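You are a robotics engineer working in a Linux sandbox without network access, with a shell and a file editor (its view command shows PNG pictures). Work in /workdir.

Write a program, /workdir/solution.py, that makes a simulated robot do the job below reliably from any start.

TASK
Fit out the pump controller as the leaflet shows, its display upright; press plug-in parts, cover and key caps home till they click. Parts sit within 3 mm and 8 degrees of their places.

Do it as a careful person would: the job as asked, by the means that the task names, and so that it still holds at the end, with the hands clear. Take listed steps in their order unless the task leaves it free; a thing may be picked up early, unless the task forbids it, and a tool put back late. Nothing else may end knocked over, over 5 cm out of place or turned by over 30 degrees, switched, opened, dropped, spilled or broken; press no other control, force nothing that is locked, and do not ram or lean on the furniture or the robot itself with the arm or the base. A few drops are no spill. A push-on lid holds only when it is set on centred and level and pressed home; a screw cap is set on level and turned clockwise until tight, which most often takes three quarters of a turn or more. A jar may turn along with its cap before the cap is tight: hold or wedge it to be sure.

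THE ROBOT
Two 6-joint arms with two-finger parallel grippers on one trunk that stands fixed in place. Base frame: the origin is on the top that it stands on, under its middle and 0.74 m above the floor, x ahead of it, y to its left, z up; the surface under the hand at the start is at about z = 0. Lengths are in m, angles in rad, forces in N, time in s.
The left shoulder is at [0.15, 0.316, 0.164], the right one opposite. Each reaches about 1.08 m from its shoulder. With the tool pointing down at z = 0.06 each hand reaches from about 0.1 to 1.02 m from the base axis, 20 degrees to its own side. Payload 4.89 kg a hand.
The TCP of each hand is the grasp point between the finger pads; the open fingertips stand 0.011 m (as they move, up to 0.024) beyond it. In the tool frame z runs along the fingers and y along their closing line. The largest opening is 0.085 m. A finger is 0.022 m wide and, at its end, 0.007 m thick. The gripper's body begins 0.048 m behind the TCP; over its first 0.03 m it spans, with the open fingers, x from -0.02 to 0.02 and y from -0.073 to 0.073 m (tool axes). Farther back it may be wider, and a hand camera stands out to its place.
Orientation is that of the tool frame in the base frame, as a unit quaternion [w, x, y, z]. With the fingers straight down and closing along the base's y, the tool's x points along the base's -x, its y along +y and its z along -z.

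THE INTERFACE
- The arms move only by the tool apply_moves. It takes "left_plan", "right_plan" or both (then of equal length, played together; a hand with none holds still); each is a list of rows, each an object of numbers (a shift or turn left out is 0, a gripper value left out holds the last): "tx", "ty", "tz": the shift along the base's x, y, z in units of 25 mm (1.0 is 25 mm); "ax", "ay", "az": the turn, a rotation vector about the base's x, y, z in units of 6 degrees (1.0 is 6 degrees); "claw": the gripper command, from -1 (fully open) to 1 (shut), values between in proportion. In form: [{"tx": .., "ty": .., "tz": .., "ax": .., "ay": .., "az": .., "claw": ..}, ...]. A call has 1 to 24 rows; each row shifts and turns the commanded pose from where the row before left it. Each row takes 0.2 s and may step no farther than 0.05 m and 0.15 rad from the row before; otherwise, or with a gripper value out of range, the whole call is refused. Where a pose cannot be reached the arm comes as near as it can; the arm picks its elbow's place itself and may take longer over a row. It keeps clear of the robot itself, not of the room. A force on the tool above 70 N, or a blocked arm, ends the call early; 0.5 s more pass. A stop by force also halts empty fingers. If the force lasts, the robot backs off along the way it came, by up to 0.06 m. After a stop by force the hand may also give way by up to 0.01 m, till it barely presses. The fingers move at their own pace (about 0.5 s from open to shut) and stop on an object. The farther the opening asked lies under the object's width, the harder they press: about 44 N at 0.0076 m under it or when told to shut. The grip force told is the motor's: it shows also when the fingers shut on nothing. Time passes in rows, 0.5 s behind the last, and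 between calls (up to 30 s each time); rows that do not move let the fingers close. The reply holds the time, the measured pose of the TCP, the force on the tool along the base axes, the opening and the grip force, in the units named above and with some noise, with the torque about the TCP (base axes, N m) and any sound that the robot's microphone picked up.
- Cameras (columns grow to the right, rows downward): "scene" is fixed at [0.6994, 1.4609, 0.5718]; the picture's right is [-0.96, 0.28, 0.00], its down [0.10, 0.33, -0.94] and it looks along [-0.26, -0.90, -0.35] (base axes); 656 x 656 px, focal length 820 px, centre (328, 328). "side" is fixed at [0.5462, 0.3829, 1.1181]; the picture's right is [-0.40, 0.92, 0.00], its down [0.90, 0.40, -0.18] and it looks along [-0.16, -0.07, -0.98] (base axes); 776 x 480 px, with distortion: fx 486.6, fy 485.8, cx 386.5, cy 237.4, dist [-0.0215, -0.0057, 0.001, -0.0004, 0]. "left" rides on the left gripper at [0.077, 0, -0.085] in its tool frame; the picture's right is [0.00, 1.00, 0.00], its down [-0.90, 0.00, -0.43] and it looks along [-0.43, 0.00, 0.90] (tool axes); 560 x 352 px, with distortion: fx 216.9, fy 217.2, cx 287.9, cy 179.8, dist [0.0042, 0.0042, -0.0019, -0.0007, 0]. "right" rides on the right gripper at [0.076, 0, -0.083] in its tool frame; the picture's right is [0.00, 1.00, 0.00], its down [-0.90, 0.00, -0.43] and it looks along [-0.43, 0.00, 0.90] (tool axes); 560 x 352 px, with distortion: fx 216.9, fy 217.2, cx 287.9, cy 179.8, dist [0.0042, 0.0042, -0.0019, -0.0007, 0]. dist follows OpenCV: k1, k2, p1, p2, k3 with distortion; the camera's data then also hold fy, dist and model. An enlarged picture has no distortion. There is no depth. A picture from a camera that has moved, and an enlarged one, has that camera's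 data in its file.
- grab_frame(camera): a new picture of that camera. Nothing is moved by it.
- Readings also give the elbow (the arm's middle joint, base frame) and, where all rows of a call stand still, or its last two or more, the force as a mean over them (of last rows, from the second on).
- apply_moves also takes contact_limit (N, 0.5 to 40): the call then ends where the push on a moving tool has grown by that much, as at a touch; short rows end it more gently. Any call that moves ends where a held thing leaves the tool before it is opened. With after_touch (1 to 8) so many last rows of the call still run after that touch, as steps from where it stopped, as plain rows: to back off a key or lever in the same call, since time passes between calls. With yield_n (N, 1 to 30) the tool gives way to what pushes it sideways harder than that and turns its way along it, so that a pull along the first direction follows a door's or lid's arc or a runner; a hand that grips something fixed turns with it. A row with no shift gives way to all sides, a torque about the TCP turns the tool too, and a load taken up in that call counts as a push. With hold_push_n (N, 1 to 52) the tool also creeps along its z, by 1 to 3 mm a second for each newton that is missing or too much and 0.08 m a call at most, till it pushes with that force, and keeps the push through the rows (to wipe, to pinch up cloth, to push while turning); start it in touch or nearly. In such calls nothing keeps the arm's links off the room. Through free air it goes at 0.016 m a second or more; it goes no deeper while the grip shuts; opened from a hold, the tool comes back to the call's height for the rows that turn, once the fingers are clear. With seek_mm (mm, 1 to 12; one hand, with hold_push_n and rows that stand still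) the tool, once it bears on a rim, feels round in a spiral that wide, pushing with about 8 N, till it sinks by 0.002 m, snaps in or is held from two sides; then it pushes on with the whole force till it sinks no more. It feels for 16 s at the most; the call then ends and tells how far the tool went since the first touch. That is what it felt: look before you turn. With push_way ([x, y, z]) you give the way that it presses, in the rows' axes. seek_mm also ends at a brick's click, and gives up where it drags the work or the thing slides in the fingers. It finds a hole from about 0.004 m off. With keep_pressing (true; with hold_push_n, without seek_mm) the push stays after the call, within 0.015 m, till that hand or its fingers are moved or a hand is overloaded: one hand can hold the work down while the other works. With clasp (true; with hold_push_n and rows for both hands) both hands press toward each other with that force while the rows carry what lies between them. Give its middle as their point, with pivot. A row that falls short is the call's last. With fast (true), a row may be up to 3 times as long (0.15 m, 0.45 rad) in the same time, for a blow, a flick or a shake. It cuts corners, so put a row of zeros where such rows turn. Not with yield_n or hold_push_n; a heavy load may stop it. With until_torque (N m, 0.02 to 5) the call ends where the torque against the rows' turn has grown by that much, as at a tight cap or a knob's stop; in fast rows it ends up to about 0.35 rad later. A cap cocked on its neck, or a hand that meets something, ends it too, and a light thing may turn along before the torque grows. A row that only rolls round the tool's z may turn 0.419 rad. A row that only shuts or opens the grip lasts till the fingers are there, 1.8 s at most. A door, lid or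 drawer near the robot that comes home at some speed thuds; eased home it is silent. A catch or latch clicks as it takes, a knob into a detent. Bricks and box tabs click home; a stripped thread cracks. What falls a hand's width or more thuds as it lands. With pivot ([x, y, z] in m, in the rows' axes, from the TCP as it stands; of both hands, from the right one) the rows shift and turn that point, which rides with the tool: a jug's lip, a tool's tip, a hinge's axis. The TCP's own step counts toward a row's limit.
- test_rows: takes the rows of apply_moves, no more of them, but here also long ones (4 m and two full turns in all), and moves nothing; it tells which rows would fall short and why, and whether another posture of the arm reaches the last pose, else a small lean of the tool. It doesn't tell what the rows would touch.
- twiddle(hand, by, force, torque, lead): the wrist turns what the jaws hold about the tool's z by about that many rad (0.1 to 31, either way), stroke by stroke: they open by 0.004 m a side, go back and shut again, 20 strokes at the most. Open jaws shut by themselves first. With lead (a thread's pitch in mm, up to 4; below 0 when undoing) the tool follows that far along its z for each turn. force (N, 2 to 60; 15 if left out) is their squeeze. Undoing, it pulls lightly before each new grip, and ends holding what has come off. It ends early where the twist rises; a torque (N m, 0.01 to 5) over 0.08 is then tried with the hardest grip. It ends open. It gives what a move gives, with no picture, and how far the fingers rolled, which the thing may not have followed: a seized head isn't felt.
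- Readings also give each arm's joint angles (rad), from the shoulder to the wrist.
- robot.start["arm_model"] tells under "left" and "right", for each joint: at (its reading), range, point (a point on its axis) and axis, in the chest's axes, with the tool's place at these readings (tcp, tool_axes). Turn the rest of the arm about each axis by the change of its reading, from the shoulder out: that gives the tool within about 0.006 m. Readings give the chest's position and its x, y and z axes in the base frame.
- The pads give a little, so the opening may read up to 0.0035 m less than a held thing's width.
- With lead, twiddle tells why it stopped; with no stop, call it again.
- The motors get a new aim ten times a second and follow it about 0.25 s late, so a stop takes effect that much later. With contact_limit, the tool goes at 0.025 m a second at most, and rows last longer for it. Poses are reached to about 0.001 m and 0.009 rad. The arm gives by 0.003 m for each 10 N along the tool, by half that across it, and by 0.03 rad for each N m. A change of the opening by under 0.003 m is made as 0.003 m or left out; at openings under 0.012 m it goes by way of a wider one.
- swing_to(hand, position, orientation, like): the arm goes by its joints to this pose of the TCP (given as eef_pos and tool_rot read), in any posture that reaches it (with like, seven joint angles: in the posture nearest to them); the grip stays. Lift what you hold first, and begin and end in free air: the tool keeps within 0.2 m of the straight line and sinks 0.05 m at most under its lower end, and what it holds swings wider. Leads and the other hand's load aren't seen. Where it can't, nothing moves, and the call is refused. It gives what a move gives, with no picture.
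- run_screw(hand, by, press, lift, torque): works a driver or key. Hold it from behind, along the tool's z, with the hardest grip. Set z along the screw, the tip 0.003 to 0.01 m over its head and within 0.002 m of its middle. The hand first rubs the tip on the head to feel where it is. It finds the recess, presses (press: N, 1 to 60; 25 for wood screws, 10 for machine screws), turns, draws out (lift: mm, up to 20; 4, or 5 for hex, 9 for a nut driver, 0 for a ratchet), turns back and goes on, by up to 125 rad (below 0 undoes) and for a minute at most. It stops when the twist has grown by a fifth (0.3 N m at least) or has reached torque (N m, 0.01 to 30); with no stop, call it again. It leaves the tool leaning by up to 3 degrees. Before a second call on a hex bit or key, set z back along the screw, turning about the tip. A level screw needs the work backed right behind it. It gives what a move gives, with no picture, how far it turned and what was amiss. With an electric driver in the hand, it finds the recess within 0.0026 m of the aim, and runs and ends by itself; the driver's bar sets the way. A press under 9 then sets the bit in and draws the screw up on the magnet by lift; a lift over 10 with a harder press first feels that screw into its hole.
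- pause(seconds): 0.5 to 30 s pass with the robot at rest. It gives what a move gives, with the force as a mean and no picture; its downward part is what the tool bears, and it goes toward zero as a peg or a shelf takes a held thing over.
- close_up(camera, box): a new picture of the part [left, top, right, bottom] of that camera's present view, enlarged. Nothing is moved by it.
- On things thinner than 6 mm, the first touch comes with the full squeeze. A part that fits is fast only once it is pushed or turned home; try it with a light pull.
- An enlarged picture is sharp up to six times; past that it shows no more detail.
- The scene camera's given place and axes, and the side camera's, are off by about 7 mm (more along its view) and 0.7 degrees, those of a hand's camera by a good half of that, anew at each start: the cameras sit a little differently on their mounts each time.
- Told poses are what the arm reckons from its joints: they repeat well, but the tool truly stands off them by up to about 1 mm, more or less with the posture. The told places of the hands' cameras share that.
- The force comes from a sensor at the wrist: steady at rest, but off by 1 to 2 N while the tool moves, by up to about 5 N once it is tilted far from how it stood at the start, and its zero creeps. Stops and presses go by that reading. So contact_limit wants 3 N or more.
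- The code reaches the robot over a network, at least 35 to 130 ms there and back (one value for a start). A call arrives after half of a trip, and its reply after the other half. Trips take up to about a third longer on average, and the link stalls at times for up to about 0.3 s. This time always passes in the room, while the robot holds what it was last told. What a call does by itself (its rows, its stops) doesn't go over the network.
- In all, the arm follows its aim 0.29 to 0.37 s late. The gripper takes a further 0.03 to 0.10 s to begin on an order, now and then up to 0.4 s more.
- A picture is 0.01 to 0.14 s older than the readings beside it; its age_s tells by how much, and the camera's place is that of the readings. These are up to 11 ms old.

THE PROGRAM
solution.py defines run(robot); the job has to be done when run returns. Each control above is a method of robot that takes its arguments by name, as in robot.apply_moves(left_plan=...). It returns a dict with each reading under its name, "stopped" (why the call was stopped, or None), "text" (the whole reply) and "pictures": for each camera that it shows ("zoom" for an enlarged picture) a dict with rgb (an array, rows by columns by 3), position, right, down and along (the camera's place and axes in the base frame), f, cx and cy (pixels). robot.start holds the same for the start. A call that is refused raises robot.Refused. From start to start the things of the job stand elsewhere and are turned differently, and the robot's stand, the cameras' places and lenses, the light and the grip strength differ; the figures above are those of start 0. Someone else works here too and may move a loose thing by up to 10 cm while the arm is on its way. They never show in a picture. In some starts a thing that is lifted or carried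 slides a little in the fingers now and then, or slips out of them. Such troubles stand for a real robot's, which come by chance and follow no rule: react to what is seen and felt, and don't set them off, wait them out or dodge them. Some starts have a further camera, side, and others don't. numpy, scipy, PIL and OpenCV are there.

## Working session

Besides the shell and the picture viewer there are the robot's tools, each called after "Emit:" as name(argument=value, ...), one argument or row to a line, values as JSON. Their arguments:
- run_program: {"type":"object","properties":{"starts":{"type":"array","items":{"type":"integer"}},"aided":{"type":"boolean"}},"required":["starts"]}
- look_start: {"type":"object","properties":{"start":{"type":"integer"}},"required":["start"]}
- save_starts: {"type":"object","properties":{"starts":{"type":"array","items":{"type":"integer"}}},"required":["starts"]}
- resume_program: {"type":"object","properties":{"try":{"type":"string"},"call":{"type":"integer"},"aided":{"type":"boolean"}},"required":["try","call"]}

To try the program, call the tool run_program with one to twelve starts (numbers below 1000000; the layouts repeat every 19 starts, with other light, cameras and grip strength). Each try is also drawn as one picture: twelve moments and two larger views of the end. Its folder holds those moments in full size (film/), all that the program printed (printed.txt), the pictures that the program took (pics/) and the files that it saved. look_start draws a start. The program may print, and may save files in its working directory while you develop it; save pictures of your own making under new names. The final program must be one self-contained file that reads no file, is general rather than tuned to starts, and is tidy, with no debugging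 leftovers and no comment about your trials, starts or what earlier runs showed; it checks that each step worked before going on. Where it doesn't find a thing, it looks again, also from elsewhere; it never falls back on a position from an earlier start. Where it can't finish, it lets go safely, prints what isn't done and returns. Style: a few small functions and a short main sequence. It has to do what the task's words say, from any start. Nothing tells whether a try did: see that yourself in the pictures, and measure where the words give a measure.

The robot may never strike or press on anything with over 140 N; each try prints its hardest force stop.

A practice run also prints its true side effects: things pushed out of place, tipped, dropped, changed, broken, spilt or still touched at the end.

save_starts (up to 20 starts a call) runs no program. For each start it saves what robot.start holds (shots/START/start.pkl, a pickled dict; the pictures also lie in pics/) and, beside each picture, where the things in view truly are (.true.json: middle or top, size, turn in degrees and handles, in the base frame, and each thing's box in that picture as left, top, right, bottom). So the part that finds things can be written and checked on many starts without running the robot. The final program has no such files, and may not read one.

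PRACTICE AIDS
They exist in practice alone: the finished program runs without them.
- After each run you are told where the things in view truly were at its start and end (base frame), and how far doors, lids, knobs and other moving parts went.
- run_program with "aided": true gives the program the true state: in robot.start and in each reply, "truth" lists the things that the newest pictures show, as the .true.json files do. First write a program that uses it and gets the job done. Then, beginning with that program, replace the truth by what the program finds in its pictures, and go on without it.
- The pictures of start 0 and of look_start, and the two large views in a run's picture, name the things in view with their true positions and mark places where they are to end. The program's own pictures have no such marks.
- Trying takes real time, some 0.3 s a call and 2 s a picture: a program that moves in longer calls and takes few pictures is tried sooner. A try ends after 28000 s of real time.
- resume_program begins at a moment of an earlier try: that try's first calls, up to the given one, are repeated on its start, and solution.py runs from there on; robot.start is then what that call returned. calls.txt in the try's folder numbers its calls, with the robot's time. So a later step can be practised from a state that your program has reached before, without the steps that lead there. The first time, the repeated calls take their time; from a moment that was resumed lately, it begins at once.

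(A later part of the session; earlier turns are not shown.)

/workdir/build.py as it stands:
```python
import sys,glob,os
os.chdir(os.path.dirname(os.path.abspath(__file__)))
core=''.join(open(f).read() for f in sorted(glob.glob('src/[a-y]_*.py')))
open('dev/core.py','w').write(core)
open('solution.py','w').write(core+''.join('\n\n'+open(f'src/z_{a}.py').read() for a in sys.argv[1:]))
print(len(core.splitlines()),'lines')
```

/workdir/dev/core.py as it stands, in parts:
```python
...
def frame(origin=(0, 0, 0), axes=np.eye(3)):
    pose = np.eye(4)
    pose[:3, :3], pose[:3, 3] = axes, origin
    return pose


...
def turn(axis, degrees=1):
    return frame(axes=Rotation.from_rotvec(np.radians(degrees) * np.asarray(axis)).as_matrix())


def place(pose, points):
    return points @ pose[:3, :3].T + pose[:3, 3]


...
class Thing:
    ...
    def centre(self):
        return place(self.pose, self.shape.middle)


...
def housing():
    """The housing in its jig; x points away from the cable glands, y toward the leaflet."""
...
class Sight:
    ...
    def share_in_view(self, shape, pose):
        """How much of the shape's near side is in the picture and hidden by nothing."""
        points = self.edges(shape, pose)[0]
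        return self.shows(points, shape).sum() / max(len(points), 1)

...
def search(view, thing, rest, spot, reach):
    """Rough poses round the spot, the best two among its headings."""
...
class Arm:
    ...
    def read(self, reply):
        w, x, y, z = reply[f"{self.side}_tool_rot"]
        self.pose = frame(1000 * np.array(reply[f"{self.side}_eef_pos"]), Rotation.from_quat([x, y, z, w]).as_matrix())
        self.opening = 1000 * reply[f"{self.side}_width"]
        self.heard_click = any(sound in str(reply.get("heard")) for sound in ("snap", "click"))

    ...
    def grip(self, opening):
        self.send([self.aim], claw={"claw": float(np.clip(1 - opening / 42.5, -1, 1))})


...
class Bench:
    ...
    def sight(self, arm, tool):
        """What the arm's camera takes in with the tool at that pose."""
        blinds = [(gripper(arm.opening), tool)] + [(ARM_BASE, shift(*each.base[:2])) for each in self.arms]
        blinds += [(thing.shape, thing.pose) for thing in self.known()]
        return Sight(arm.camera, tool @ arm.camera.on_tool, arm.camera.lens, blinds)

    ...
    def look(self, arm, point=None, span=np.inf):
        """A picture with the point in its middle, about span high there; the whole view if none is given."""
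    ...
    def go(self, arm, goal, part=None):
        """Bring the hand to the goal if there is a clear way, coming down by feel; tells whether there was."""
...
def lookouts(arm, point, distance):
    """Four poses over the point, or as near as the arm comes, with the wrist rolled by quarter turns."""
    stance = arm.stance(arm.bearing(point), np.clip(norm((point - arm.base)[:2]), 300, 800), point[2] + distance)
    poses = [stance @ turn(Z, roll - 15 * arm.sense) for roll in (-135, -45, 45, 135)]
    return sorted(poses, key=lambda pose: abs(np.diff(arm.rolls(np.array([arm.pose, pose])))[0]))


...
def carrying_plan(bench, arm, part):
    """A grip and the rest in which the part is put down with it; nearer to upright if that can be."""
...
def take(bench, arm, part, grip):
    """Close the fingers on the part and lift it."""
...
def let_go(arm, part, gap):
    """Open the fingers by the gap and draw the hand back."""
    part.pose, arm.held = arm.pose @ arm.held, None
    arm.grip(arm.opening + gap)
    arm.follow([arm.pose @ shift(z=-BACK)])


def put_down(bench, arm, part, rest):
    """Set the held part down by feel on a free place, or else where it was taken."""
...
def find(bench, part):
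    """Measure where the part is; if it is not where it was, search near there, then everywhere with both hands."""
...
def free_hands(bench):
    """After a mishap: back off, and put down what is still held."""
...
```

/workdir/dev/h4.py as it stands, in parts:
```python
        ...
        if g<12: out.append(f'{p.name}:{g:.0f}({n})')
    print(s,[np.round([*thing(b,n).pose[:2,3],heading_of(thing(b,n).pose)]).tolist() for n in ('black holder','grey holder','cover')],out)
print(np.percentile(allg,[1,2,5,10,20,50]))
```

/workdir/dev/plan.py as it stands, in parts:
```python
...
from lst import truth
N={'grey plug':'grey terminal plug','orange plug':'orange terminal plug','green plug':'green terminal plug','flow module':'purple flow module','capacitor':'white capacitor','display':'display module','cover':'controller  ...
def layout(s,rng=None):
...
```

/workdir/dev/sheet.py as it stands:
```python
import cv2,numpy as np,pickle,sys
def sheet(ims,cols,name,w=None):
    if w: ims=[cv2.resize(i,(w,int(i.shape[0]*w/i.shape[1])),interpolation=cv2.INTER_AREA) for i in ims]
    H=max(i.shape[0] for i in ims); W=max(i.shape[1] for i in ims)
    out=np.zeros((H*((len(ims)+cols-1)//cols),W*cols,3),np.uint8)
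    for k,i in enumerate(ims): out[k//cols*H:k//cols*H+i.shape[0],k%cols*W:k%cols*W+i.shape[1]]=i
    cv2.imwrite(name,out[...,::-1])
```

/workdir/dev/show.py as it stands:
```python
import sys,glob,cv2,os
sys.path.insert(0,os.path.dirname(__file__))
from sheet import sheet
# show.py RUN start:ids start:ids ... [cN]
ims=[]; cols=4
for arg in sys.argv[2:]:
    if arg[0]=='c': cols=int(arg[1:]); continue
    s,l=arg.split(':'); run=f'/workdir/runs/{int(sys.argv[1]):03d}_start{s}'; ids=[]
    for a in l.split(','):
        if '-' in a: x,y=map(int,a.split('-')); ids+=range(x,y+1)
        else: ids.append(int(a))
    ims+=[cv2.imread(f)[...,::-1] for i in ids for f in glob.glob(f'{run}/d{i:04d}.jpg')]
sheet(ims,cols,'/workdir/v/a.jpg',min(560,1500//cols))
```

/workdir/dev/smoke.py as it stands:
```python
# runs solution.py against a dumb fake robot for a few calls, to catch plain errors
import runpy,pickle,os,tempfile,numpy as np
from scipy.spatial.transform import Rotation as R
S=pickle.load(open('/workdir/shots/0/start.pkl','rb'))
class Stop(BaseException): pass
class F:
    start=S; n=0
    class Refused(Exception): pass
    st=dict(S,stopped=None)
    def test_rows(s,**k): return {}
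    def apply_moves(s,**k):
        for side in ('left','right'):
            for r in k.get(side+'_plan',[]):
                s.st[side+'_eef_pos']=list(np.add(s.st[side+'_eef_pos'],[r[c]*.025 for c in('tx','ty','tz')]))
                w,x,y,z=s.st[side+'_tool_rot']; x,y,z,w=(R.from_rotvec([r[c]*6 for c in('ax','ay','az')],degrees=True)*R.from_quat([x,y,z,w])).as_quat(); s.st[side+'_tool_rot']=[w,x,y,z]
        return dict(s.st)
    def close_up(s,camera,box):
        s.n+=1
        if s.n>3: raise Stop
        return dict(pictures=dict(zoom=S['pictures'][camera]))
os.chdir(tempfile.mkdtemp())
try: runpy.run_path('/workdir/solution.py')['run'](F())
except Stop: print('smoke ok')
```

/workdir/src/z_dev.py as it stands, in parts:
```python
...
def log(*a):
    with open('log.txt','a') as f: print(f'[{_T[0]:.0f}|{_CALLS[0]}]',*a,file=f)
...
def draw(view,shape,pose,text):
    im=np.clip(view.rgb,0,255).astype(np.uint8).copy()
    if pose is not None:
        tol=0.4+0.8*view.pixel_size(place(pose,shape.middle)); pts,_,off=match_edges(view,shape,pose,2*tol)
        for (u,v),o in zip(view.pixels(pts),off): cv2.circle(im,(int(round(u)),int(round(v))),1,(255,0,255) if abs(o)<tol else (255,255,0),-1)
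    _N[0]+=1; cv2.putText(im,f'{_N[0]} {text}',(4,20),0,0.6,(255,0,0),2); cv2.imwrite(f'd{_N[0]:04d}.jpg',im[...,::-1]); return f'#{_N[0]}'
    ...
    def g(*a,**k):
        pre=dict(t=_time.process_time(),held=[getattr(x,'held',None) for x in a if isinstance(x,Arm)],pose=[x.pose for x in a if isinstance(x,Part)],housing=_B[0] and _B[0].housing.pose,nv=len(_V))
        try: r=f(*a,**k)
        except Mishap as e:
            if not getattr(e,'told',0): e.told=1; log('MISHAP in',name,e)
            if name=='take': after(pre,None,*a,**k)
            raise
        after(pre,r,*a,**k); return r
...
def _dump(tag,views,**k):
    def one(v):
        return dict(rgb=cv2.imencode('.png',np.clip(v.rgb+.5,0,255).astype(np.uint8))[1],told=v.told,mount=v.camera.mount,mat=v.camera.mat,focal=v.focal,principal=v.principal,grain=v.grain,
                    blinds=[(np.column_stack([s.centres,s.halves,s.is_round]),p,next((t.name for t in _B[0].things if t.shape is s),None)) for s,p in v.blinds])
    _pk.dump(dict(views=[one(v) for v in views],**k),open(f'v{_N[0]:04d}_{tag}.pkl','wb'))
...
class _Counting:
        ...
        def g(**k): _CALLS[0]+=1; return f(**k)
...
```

View /workdir/v/a.jpg

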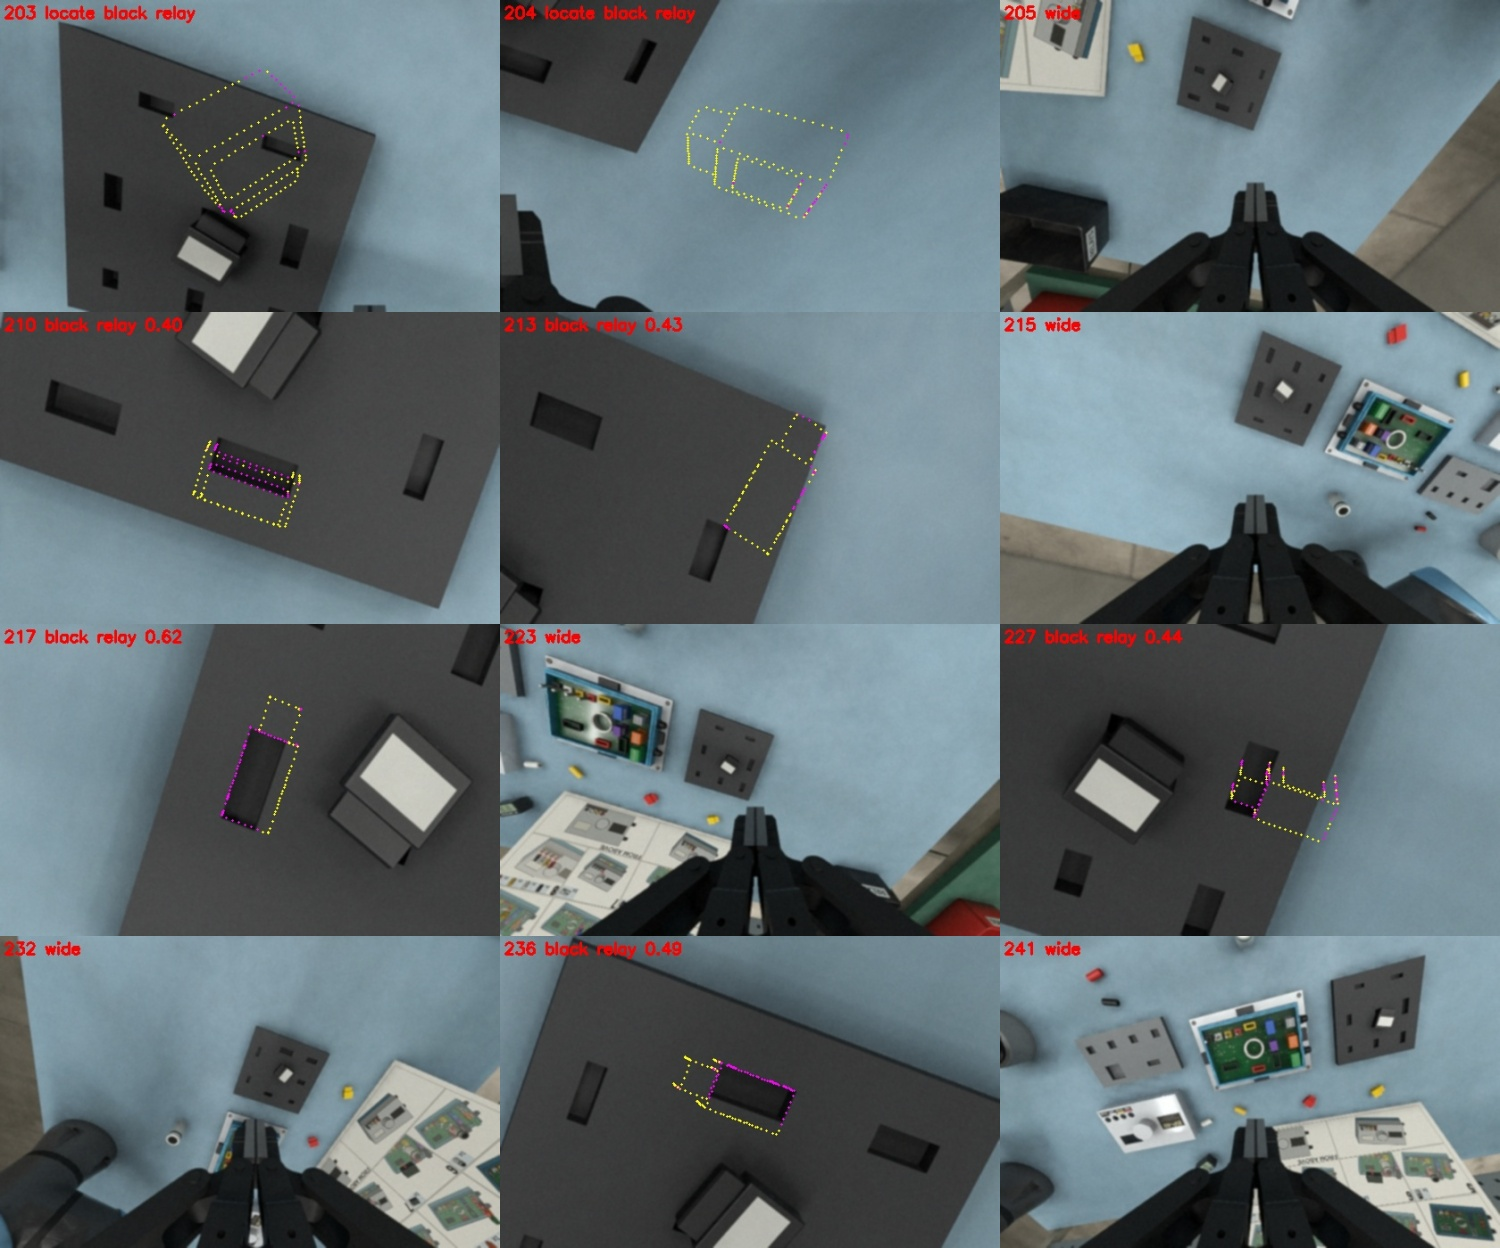

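```bash
cd /workdir && grep -n "white key cap" runs/036_start309/log.txt | grep -v "identify.* no " | cut -c1-200 | tail -12; python3 dev/show.py 36 309:2273-2278,2292,2304 c3; python3 - <<'E'
import glob,re
# how long each recovery took in run 036
for f in sorted(glob.glob('/workdir/runs/036_start*/log.txt')):
    L=open(f).read().splitlines(); out=[]
    for i,l in enumerate(L):
        if 'TESTDROP' in l:
            name=re.search(r'TESTDROP (.*?) \(',l).group(1); t0=float(l[1:l.index('|')])
            for m in L[i+1:]:
                if f'take {name}' in m or f'shove {name}' in m:
                    t=float(m[1:m.index('|')])-t0
                    if t>110: out.append((name,int(t),m[m.index('tool'):][:28]))
                    break
    print(f[-16:-8],out)
E
```

```text
2857:[8610|5554] locate white key cap left False ['#2925', '#2926'] [0.48, 0.25] (508.1,256.9,11.5) +x off=0.1 yaw=-19.1 moved [0.0, 0.0, 0.0] [0.0, 0.0, 0.0]
2888:[8667|5601] locate white key cap right False ['#2957', '#2958'] [0.39, 0.24] (523.5,251.6,4.1) +z off=7.4 yaw=-24.0 moved [0.0, 0.0, 0.0] [0.0, 0.0, 0.0]
2891:[8688|5614] locate white key cap right False ['#2961', '#2962'] [0.11, 0.19] (368.4,91.8,6.2) +x off=0.8 yaw=85.4 moved [0.0, 0.0, 0.0] [0.0, 0.0, 0.0]
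2925:[8740|5660] locate white key cap right False ['#2996', '#2997'] [0.23, 0.27] (392.0,109.5,10.1) +x off=15.6 yaw=140.0 moved [0.0, 0.0, 0.0] [0.0, 0.0, 0.0]
2927:[8747|5664] identify #2999 OK [('white key cap', 0.96)] (378.6,64.1,7.0) +x off=0.5 yaw=159.7 0.7s
2928:[8758|5672] locate white key cap right True ['#3000', '#3001'] [1.0, 0.96] (378.1,65.4,6.0) +x off=0.0 yaw=159.8 moved [-0.9, 1.5, -2.0] [-0.1, -0.4, -0.0]
2929:[8764|5674] seating_plan white key cap left False 0.0s
2930:[8782|5686] take white key cap left #3002 a=0.97 seen [-0.1, 0.1, 0.1] [-0.0, -0.0, 0.0] width 12.0/12/24 tool (354.6,74.0,52.6) -z off=35.0 yaw=159.9 held [-0.0, 0.0, -0.6] [-0.2, 0.1, 0.1]
2933:[8797|5695] put white key cap (341.2,50.9,0.4) +z off=0.3 yaw=-59.9
2934:[8805|5702] locate white key cap left True ['#3004', '#3005'] [0.91, 0.88] (341.1,50.2,0.0) +z off=0.0 yaw=-60.2 moved [-0.1, -0.7, -0.4] [-0.3, 0.2, -0.3]
2935:[8818|5713] take white key cap left #3006 a=0.93 seen [0.2, -0.2, 0.0] [-0.0, -0.0, 0.0] width 12.0/12/24 tool (341.0,50.8,69.2) -z off=0.1 yaw=149.7 held [-0.2, 0.0, -0.2] [-0.1, 0.1, -0.1]
2942:[8832|5725] DONE white key cap cpu 4333
start300 []
start301 []
start302 []
start303 [('blue relay', 688, 'tool (570.2,184.6,66.1) -z o')]
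start306 []
start309 [('yellow fuse', 162, 'tool (510.3,189.8,50.2) -z o'), ('white key cap', 1341, 'tool (354.6,74.0,52.6) -z of'), ('red key cap', 145, 'tool (242.3,80.0,68.3) -z of')]
```

View /workdir/v/a.jpg

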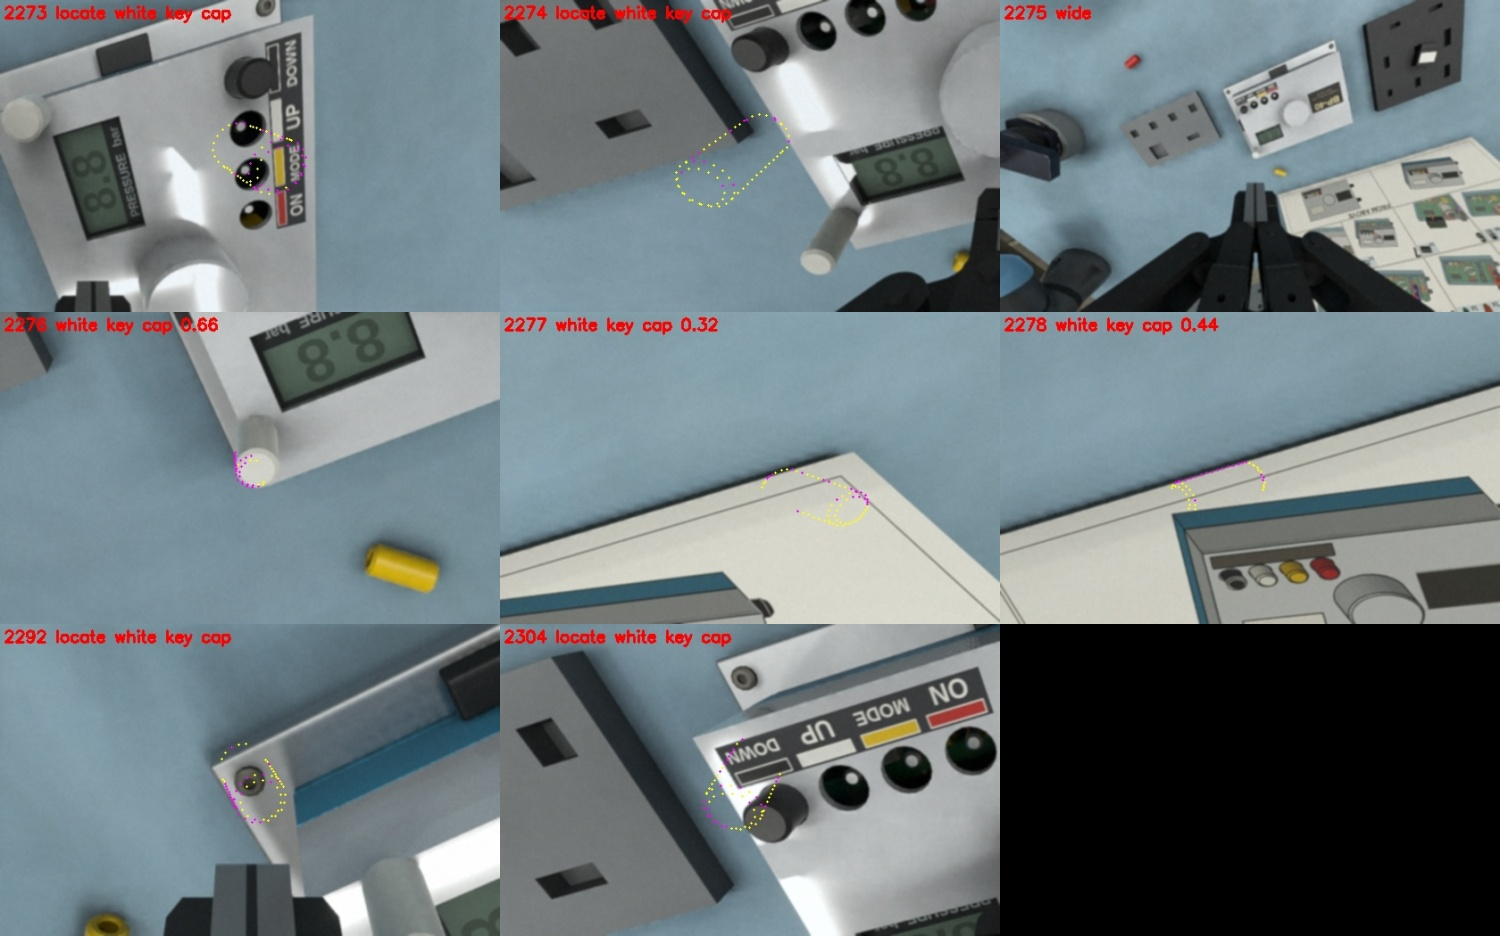

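```bash
cd /workdir && cp -r src src_bak_c9; cat src/z_drop.py; echo ----; cat src/z_only.py; echo ----; cat src/z_resume.py; echo ---; cat dev/drops2.py; ls dev; grep -n "blue relay" runs/036_start303/log.txt | grep -v "identify.* no " | cut -c1-200 | head -40
```

```text
_line_up=line_up; _dropped=set(); _rng=np.random.default_rng()
def line_up(bench,arm,part,seat):
    if part.name not in _dropped and part.name!='cover' and _rng.random()<0.6:
        _dropped.add(part.name); xy=place(bench.housing.pose,np.array([_rng.uniform(-75,75),_rng.uniform(-45,45),0]))
        for z in (110,140):
            goal=frame((xy[0],xy[1],z),(bench.housing.pose@seat@inv(arm.held))[:3,:3])
            if bench.go(arm,goal,part):
                arm.grip(arm.opening+20); part.pose,arm.held=arm.pose@arm.held,None; log('TESTDROP',part.name,_p(inv(bench.housing.pose)@part.pose)); raise Mishap('test drop')
    _dropped.add(part.name); return _line_up(bench,arm,part,seat)
_persist2=persist
def persist(bench,part):
    try: _persist2(bench,part,4)
    except Mishap as e: print('GAVE UP',part.name)
_p0=_p
----
_persist=persist
def persist(bench,part):
    if part.name in('white key cap','red key cap'): _persist(bench,part)
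    elif part.name in('green plug','yellow fuse','black key cap','yellow key cap','display'):
        try:
            find(bench,part); plan=shoving_plan(bench,bench.arms[0],part)
            if plan: shove(bench,bench.arms[0],part,plan); find(bench,part)
        except Mishap as e: print(part.name,e); free_hands(bench)
----
import json as _json
_CFG=_json.load(open('/workdir/resume.json'))
class _Resumed:
    def __init__(s,r): s._r=r; s.start=_pk.load(open(f"/workdir/shots/{_CFG['start']}/start.pkl",'rb'))
    def __getattr__(s,n): return getattr(s._r,n)
def survey(bench):
    _B[0]=bench; S=_pk.load(open(_CFG['state'],'rb'))
    if 'poses' not in S: S=dict(poses=S,fitted=[],cams=[])
    for t in bench.things: t.pose=S['poses'][t.name]
    for p in bench.parts: p.is_fitted=p.name in S['fitted']
    bench.put_housing(bench.housing.pose); bench.arms.sort(key=lambda a:norm(a.base-bench.housing.centre()))
    R=bench.robot.pause(seconds=0.5)
    for a in bench.arms:
        a.read(R); a.aim=a.pose
        for side,mount,mat in S['cams']:
            if side==a.side: a.camera.mount,a.camera.mat=mount,mat
    a=bench.arms[0]
    if 'hold' in _CFG:
        D=_pk.load(open(_CFG['hold'],'rb')); a.part=next(p for p in bench.parts if p.name==D['name']); a.held=D['now']; a.part.pose=a.pose@a.held; a.part.tried=[a.pose]
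        if not S['cams']:
            a.camera.mount,a.camera.mat=D['views'][0]['mount'],D['views'][0]['mat']; bench.arms[1].camera.mat=a.camera.mat
    if 'dropped' in _CFG:
        p=next(p for p in bench.parts if p.name==_CFG['dropped']); p.pose=frame(a.pose[:3,3]-30*Z,p.pose[:3,:3])
    _FIRST[0]=True
_FIRST=[False]; _fit_part=fit_part; _persist3=persist
def fit_part(bench,part):
    if _FIRST[0]: _FIRST[0]=False; raise Mishap('resumed')
    return _fit_part(bench,part)
def persist(bench,part):
    if not part.is_fitted and (part.name in _CFG.get('only',[part.name])): _persist3(bench,part)
_run2=run
def run(robot): _run2(_Resumed(robot))
---
import glob,re,sys
import numpy as np
R=[];n=0
for f in sorted(glob.glob('runs/0[2-9][0-9]_start*/log.txt')):
    run=int(f[5:8])
    if run in (21,23,25,26,27,28,30,31,32) or run<20: continue
    L=open(f).read().splitlines(); n+=1
    for i,l in enumerate(L):
        if '  send' in l and 'thing left' in l:
            m=re.search(r'part in housing \((.*?)\)',l)
            if not m: continue
            p=np.array(m.group(1).split(','),float); where=re.search(r'MISHAP in (\w+)',L[i+1]); t0=float(l[1:].split('|')[0])
            nxt=[x for x in L[i:] if ' locate ' in x and 'True' in x]
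            tk=re.search(r'locate (.*?) (left|right)',nxt[0]) if nxt else None
            R.append((f[5:-8],where and where.group(1),p,tk and tk.group(1),nxt and float(nxt[0][1:].split('|')[0])-t0))
print(n,'starts',len(R),'slips')
import collections; print(collections.Counter(r[1] for r in R))
for r in R:
    if abs(r[2][0])<115 and abs(r[2][1])<85 or r[4]>80: print(r)
c1.pkl
c1.py
c10.py
c11.py
c12.py
c13.pkl
c13.py
c14.py
c15.py
c16.py
c17.py
c18.py
c19.py
c2.py
c3.py
c4.py
c5.pkl
c5.py
c6.py
c7.py
c7_0.pkl
c7_1.pkl
c7_14.pkl
c7_2.pkl
c7_3.pkl
c8.pkl
c8.py
c9.py
check.py
cmp.py
col.py
core.py
cross.py
data.py
drops.py
drops2.py
ed.py
fake.py
fit2.pkl
g1.py
g2.py
g3.py
g4.py
g5.py
g6.py
g7.py
g8.py
geo.py
h1.py
h2.py
h3.py
h4.py
h5.py
k1.py
lg.sh
log5.pkl
log6.pkl
log7.pkl
m1.py
maps.py
mosaic.py
odd.py
p1.py
p2.py
p3.py
p4.py
p5.py
plan.py
plan2.py
q1.py
q2.py
raw.py
rep.py
s1.py
sheet.py
show.py
smoke.py
st.py
t1.py
t2.py
t3.py
tight.py
tight2.py
top.py
x0.py
47:[176|138] identify #45 OK [('blue relay', 0.99)] (612.8,267.7,6.5) +x off=0.0 yaw=62.6 0.5s
113:[509|379] locate blue relay left True ['#94', '#95'] [0.95, 0.83] (612.1,267.0,6.5) +x off=0.0 yaw=61.3 moved [-0.6, -0.7, 0.0] [-0.0, 0.0, -1.3]
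114:[509|379] seating_plan blue relay left False 0.0s
115:[523|390] take blue relay left #96 a=1.00 seen [0.1, -0.1, -0.0] [0.0, -0.0, 0.9] width 20.8/21/33 tool (624.5,290.7,50.1) -z off=44.9 yaw=-118.1 held [0.8, -0.0, -0.7] [-0.0, 0.0, -0.2]
118:[538|399] put blue relay (556.9,175.2,0.4) +z off=0.2 yaw=-120.2
119:[548|406] locate blue relay left True ['#98', '#99'] [0.96, 0.99] (556.7,175.0,0.0) +z off=0.0 yaw=-120.6 moved [-0.1, -0.1, -0.4] [-0.1, 0.1, -0.5]
120:[561|417] take blue relay left #100 a=0.99 seen [0.1, -0.1, -0.0] [-0.0, -0.0, 0.5] width 13.1/13/25 tool (558.4,175.0,64.7) -z off=0.2 yaw=149.7 held [0.7, -0.1, 0.0] [0.2, -0.1, -0.1]
121:[564|420] TESTDROP blue relay (-35.8,-30.8,69.5) +z off=0.2 yaw=0.1 w 0.0
122:[572|428] locate blue relay left False ['#101', '#102'] [0.4, 0.27] (409.8,277.4,69.5) +z off=0.2 yaw=-134.6 moved [0.0, 0.0, 0.0] [0.0, 0.0, 0.0]
125:[592|439] locate blue relay left False ['#105', '#106'] [0.4, 0.35] (590.8,155.7,2.3) -x off=35.4 yaw=-43.5 moved [0.0, 0.0, 0.0] [0.0, 0.0, 0.0]
139:[620|459] identify #120 OK [('blue relay', 0.89)] (407.5,278.5,25.9) +z off=4.9 yaw=45.3 1.5s
140:[639|466] locate blue relay left False ['#121', '#122'] [0.75, 0.61] (407.6,278.4,25.8) +z off=5.3 yaw=45.3 moved [0.0, 0.0, 0.0] [0.0, 0.0, 0.0]
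145:[666|480] locate blue relay left False ['#127', '#128'] [0.56, 0.44] (414.9,281.4,55.5) -z off=15.6 yaw=44.0 moved [0.0, 0.0, 0.0] [0.0, 0.0, 0.0]
153:[674|490] identify #136 OK [('blue relay', 0.88)] (409.2,277.7,25.7) +z off=5.3 yaw=45.0 1.9s
154:[694|498] locate blue relay left False ['#137', '#138'] [0.54, 0.66] (410.1,276.5,25.1) +z off=9.2 yaw=45.5 moved [0.0, 0.0, 0.0] [0.0, 0.0, 0.0]
157:[720|510] locate blue relay left False ['#141', '#142'] [0.33, 0.57] (587.1,152.5,0.2) +x off=25.6 yaw=-40.4 moved [0.0, 0.0, 0.0] [0.0, 0.0, 0.0]
160:[743|521] locate blue relay left False ['#145', '#146'] [0.41, 0.31] (591.2,156.2,0.6) -x off=28.6 yaw=-43.5 moved [0.0, 0.0, 0.0] [0.0, 0.0, 0.0]
168:[757|532] identify #154 OK [('blue relay', 0.78)] (410.5,272.4,52.7) -z off=3.0 yaw=-136.7 2.9s
169:[777|540] locate blue relay left False ['#155', '#156'] [0.6, 0.4] (408.0,270.1,51.9) -z off=14.0 yaw=-137.3 moved [0.0, 0.0, 0.0] [0.0, 0.0, 0.0]
172:[794|551] locate blue relay left False ['#159', '#160'] [0.38, 0.25] (591.1,149.6,-0.7) +z off=11.8 yaw=-140.3 moved [0.0, 0.0, 0.0] [0.0, 0.0, 0.0]
175:[815|562] locate blue relay left False ['#163', '#164'] [0.34, 0.45] (610.5,128.2,10.0) +y off=12.1 yaw=128.1 moved [0.0, 0.0, 0.0] [0.0, 0.0, 0.0]
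180:[826|569] identify #169 OK [('blue relay', 0.76)] (423.8,328.3,55.4) -z off=0.3 yaw=-134.5 2.1s
181:[840|576] locate blue relay left False ['#170', '#171'] [0.22, 0.08] (422.7,329.0,56.1) -z off=2.9 yaw=-134.3 moved [0.0, 0.0, 0.0] [0.0, 0.0, 0.0]
187:[863|590] locate blue relay left False ['#177', '#178'] [0.27, 0.47] (416.0,287.4,31.0) -x off=21.1 yaw=-139.9 moved [0.0, 0.0, 0.0] [0.0, 0.0, 0.0]
190:[882|601] locate blue relay left False ['#181', '#182'] [0.47, 0.46] (586.2,154.0,2.6) +x off=20.3 yaw=-45.1 moved [0.0, 0.0, 0.0] [0.0, 0.0, 0.0]
195:[899|610] identify #187 OK [('blue relay', 0.82)] (593.9,152.6,-0.1) +z off=1.4 yaw=45.8 1.7s
196:[909|617] locate blue relay left False ['#188', '#189'] [0.3, 0.55] (594.0,152.7,-0.5) +z off=1.1 yaw=45.4 moved [0.0, 0.0, 0.0] [0.0, 0.0, 0.0]
211:[960|645] locate blue relay left False ['#204', '#205'] [0.39, 0.4] (442.8,311.8,43.0) +y off=14.0 yaw=137.3 moved [0.0, 0.0, 0.0] [0.0, 0.0, 0.0]
232:[1019|680] locate blue relay left False ['#226', '#227'] [0.3, 0.38] (410.0,271.2,28.5) +z off=33.9 yaw=44.4 moved [0.0, 0.0, 0.0] [0.0, 0.0, 0.0]
241:[1057|702] locate blue relay right False ['#236', '#237'] [0.41, 0.45] (589.6,154.0,2.5) +x off=25.1 yaw=-43.0 moved [0.0, 0.0, 0.0] [0.0, 0.0, 0.0]
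252:[1082|718] identify #248 OK [('blue relay', 0.89)] (408.7,277.0,25.7) +z off=2.8 yaw=45.0 2.2s
253:[1100|725] locate blue relay right False ['#249', '#250'] [0.33, 0.36] (408.9,277.2,24.9) +z off=4.6 yaw=44.8 moved [0.0, 0.0, 0.0] [0.0, 0.0, 0.0]
285:[1175|773] locate blue relay right False ['#282', '#283'] [0.42, 0.41] (590.0,155.9,5.8) +x off=13.3 yaw=-54.6 moved [0.0, 0.0, 0.0] [0.0, 0.0, 0.0]
287:[1186|777] identify #285 OK [('blue relay', 0.76)] (585.2,161.8,9.3) +y off=6.3 yaw=-46.4 2.8s
288:[1197|784] locate blue relay right True ['#286', '#287'] [0.93, 0.97] (586.4,156.3,6.6) +y off=36.6 yaw=-45.8 moved [-1.7, -2.0, 2.3] [-16.5, 6.2, -8.3]
289:[1208|786] seating_plan blue relay left False 0.0s
290:[1208|786] carrying_plan blue relay left False 0.0s
291:[1218|793] locate blue relay right True ['#288', '#289'] [0.97, 0.97] (586.8,155.8,6.8) +y off=38.1 yaw=-45.8 moved [0.5, -0.5, 0.1] [-1.6, 0.1, -0.7]
292:[1218|793] carrying_plan blue relay right False 0.0s
293:[1224|797] shoving_plan blue relay left True 8.2s
```

```bash
cd /workdir && python3 dev/show.py 36 303:101,102,104,105,106,120,121,122,187,188,286,287 c3; sed -n 121,126p runs/036_start303/log.txt | cut -c1-200;  sed -n 293,305p runs/036_start303/log.txt | cut -c1-200; python3 dev/drops2.py
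```

```text
[564|420] TESTDROP blue relay (-35.8,-30.8,69.5) +z off=0.2 yaw=0.1 w 0.0
[572|428] locate blue relay left False ['#101', '#102'] [0.4, 0.27] (409.8,277.4,69.5) +z off=0.2 yaw=-134.6 moved [0.0, 0.0, 0.0] [0.0, 0.0, 0.0]
[580|431] wide #103 left (409.6,277.2,300.7) -z off=0.1 yaw=-142.2
[580|432] identify #104 no [('blue relay', 0.6)] (586.3,157.3,6.1) -x off=3.6 yaw=-46.1 3.9s
[592|439] locate blue relay left False ['#105', '#106'] [0.4, 0.35] (590.8,155.7,2.3) -x off=35.4 yaw=-43.5 moved [0.0, 0.0, 0.0] [0.0, 0.0, 0.0]
[605|443] wide #107 left (409.4,276.9,301.4) -z off=0.3 yaw=-52.3
[1224|797] shoving_plan blue relay left True 8.2s
[1252|807] shove blue relay left [-43. -12.] tool (570.2,184.6,66.1) -z off=30.1 yaw=-74.5 went [-41.8, -11.8, -0.3] [-0.0, -0.1, 0.6]
[1259|814] locate blue relay left False ['#290', '#291'] [0.01, 0.18] (545.0,144.0,6.5) +y off=38.2 yaw=-45.3 moved [0.0, 0.0, 0.0] [0.0, 0.0, 0.0]
[1267|817] wide #292 left (554.9,135.4,299.3) -z off=0.2 yaw=-150.0
[1267|818] identify #293 OK [('blue relay', 0.91)] (571.6,141.1,9.0) +y off=0.8 yaw=-22.7 1.6s
[1276|825] locate blue relay left True ['#294', '#295'] [0.9, 0.97] (571.5,141.0,10.5) +y off=0.0 yaw=-24.0 moved [-0.4, -0.3, 2.9] [-0.4, -0.8, -1.3]
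[1276|825] seating_plan blue relay left False 0.0s
[1276|827] carrying_plan blue relay left True 4.5s
[1294|836] take blue relay left #296 a=0.98 seen [0.0, -0.0, -0.0] [0.0, -0.0, 0.7] width 13.1/13/25 tool (587.0,136.0,54.3) -z off=0.3 yaw=156.6 held [1.3, -0.0, 0.1] [0.2, -0.2, -0.1]
[1297|839] TESTDROP blue relay (-54.9,161.5,89.8) +y off=0.1 yaw=138.0 w 0.0
[1297|839] MISHAP in put_down test
[1301|843] wide #297 left (405.8,230.2,300.0) -z off=0.3 yaw=-148.8
[1301|844] identify #298 OK [('capacitor', 0.95), ('black relay', 0.45), ('display', 0.42), ('black key cap', 0.3)] (383.7,61.8,0.0) +z off=0.0 yaw=-97.5 1.8s
75 starts 66 slips
Counter({'put_down': 50, None: 10, 'take': 6})
('020_start16', None, array([ -8.3,  53.7, 124.8]), 'yellow key cap', 25.0)
('024_start105', None, array([-109.9,  -55.2,   70.7]), 'orange plug', 23.0)
('024_start112', None, array([ 25.3,  34.6, 120.9]), 'white key cap', 57.0)
('033_start133', 'put_down', array([  81. , -132.4,   74.9]), 'display', 92.0)
('033_start134', 'put_down', array([-91. , 130.5,  82.6]), 'white key cap', 117.0)
('033_start134', None, array([ 87.5, -40. ,  73.8]), 'black key cap', 26.0)
('033_start137', 'put_down', array([46.8, 46.2, 85.5]), 'black key cap', 52.0)
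('033_start153', 'put_down', array([-94.8, 151. ,  88.7]), 'white key cap', 96.0)
```

View /workdir/v/a.jpg

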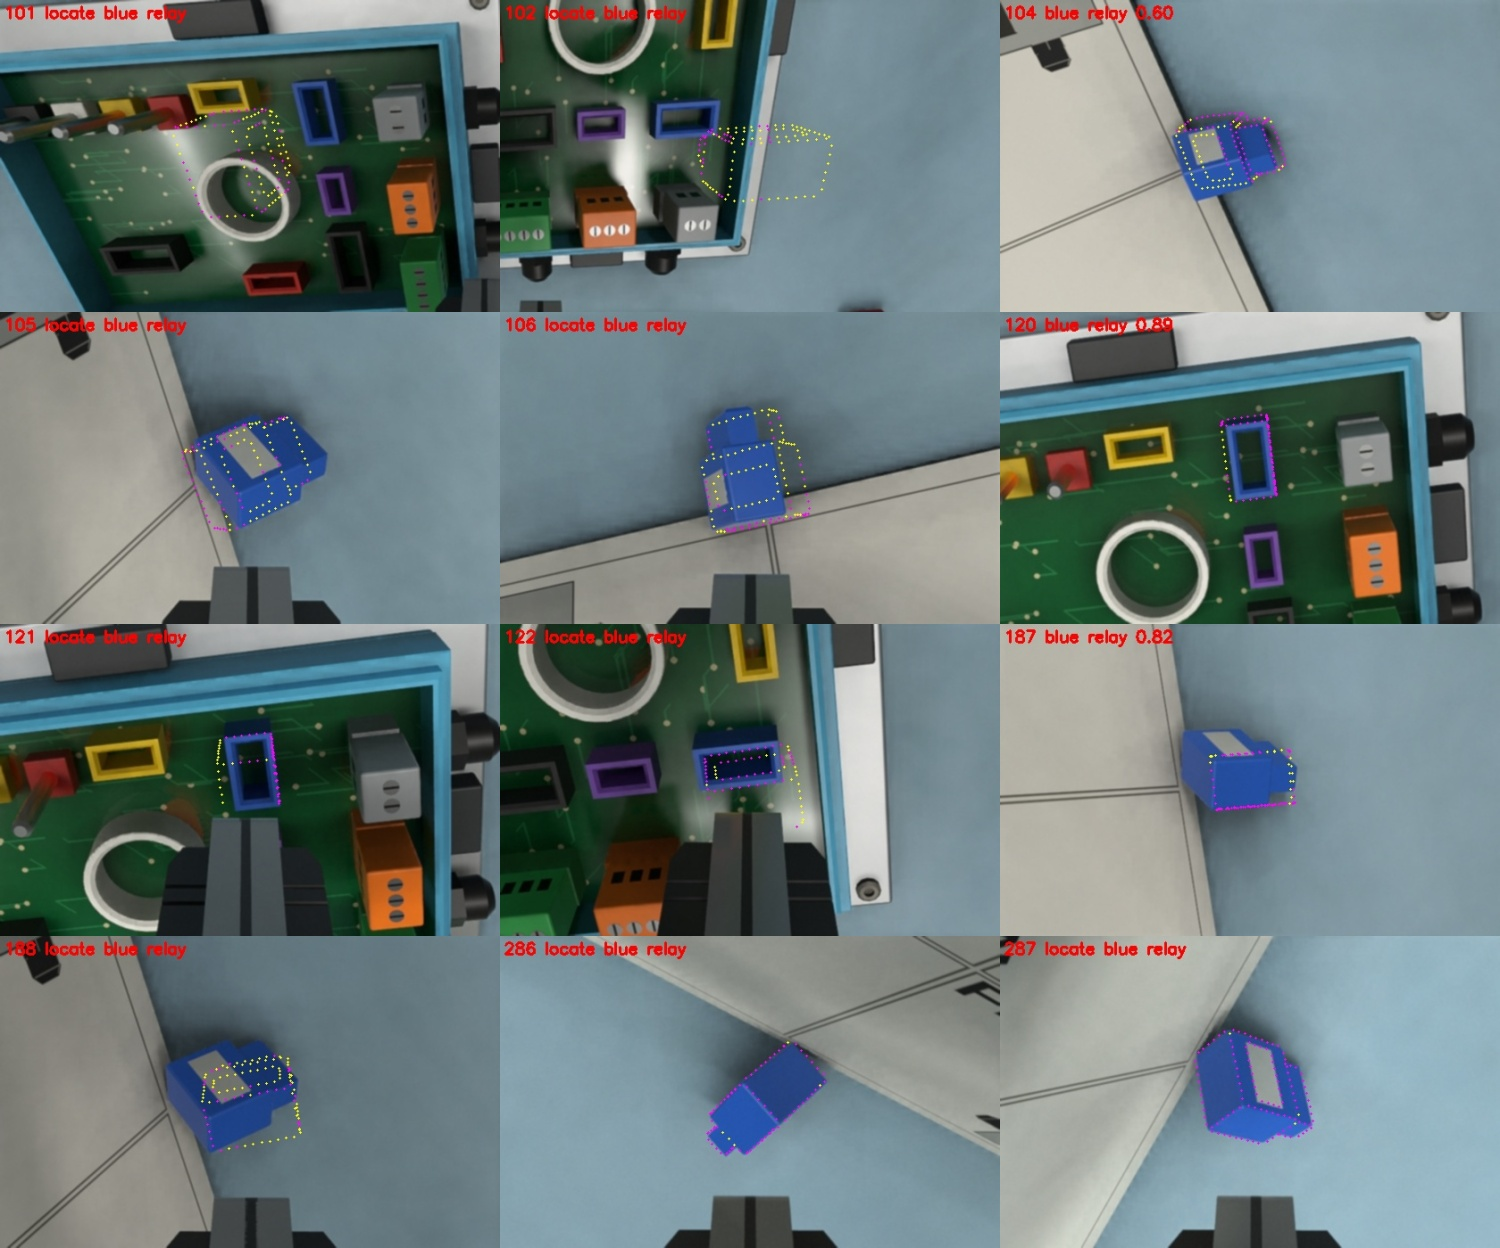

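```bash
cd /workdir && cat dev/ed.py && python3 - <<'E'
import sys; sys.path.insert(0,'dev')
from ed import *
E
cat dev/rep.py | head -30
```

```text
def sub(p,*pairs):
    p='/workdir/src/'+p+'.py'; s=open(p).read()
    for a,b in pairs:
        assert a in s,(p,a); s=s.replace(a,b)
    open(p,'w').write(s)
def between(p,a,b,new):
    p='/workdir/src/'+p+'.py'; s=open(p).read(); i=s.index(a); j=s.index(b,i) if b else len(s)
    open(p,'w').write(s[:i]+new+s[j:])
# replay of dumped views
from fake import *
import glob
from sheet import sheet
class Cam: pass
def load(run,start,n):
    D=pickle.load(open(glob.glob(f'runs/{run:03d}_start{start}/v{n:04d}_*.pkl')[0],'rb')); return build(D)
def build(D):
    things={t.name:t for t in [housing(),*furnishings(),*parts_in_order()]}; V=[]
    for d in D['views']:
        v=View.__new__(View); v.camera=Cam(); v.camera.mount=d['mount']; v.camera.mat=d['mat']; v.told=d['told']; v.focal=d['focal']; v.principal=d['principal']; v.grain=d['grain']
        v.rgb=cv2.imdecode(d['rgb'],1).astype(np.float32); v.size=np.array(v.rgb.shape[1::-1])
        v.blinds=[(things[n].shape if n else Shape([[*r[:6],r[6]] for r in t]),p) for t,p,n in d['blinds']]; V.append(v)
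    D['views']=V; D['part']=things[D['name']]; return D
def zoom(view,shape,poses,k=3,half=85,gain=1.0,text=''):
    c=view.pixels(place(poses[0],shape.middle)); x0,y0=np.clip((c-half).astype(int),0,view.size-2*half)
    im=cv2.resize((255*np.clip(view.rgb[y0:y0+2*half,x0:x0+2*half]/255*gain,0,1)**0.7).astype(np.uint8),None,fx=k,fy=k,interpolation=cv2.INTER_CUBIC)
    for pose,col in zip(poses,[(255,0,255),(0,255,0),(255,255,0)]):
        pts=view.edges(shape,pose)[0]; pts=pts[view.shows(pts,shape)]
        for u,v in (view.pixels(pts)-[x0,y0]+.5)*k-.5: cv2.circle(im,(int(round(u)),int(round(v))),1,col,-1)
    cv2.putText(im,text,(4,20),0,0.6,(255,0,0),2); return im
```

```bash
cd /workdir && cat > src/z_heap.py <<'E'
_rng=np.random.default_rng()
def _drop_on(bench,name,support,xy):
    arm=bench.arms[0]; part=next(p for p in bench.parts if p.name==name); top=2*support.shape.halves[0,2]
    try:
        find(bench,part); plan=carrying_plan(bench,arm,part)
        if not plan: return log('no plan',name)
        take(bench,arm,part,plan.grip); at=place(support.pose,np.array([*xy,top]))
        for h in _rng.permutation(np.arange(0,360,30)):
            pose=turn(Z,h)@frame(axes=(arm.pose@arm.held)[:3,:3]); pose=frame(at+(part.shape.size.max()/2+14)*Z-place(pose,part.shape.middle))@pose
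            if bench.go(arm,pose@inv(arm.held),part):
                let_go(arm,part,20); log('TESTDROP',name,support.name,at.round()); return part
        put_down(bench,arm,part,plan.goal)
    except Mishap as e: log('drop failed',name,e); free_hands(bench)
def _heap(bench):
    T={t.name:t for t in bench.things}; u=_rng.uniform; s=_rng.choice([-1,1]); g=list(_rng.permutation(['white key cap','grey plug']))
    jobs=[('black relay','black holder',(s*u(20,50),u(-55,55))),('black key cap','black holder',(-s*u(20,50),u(-55,55))),(g[0],'grey holder',(u(-65,65),u(-30,30))),(g[1],'cover',(s*u(42,70),u(-40,40)))]
    return [p for n,t,xy in jobs if (p:=_drop_on(bench,n,T[t],xy))]
_survey=survey
def survey(bench):
    _survey(bench); arm=bench.arms[0]; parts=_heap(bench); was=[p.pose for p in parts]
    for p in parts: p.pose=None
    arm.grip(0); sup=[t for t in bench.things if t.name in('black holder','grey holder','cover')]
    for stand in lookouts(arm,bench.housing.centre()*(1,1,0),300)+[x for t in sup for x in lookouts(arm,t.centre()*(1,1,0),300)[::2]]:
        if bench.go(arm,stand):
            for t in sup:
                if bench.sight(arm,arm.pose).share_in_view(t.shape,t.pose)>0.5:
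                    v=bench.look(arm,t.centre(),230); draw(v,t.shape,t.pose,'support'); _dump('support',[v],name=t.name,pose=t.pose,parts={p.name:w for p,w in zip(parts,was)})
    bench.parts=[]
E
python3 build.py dev heap && python3 dev/smoke.py
```

```text
1587 lines
end 0.0 14 2
smoke ok
```

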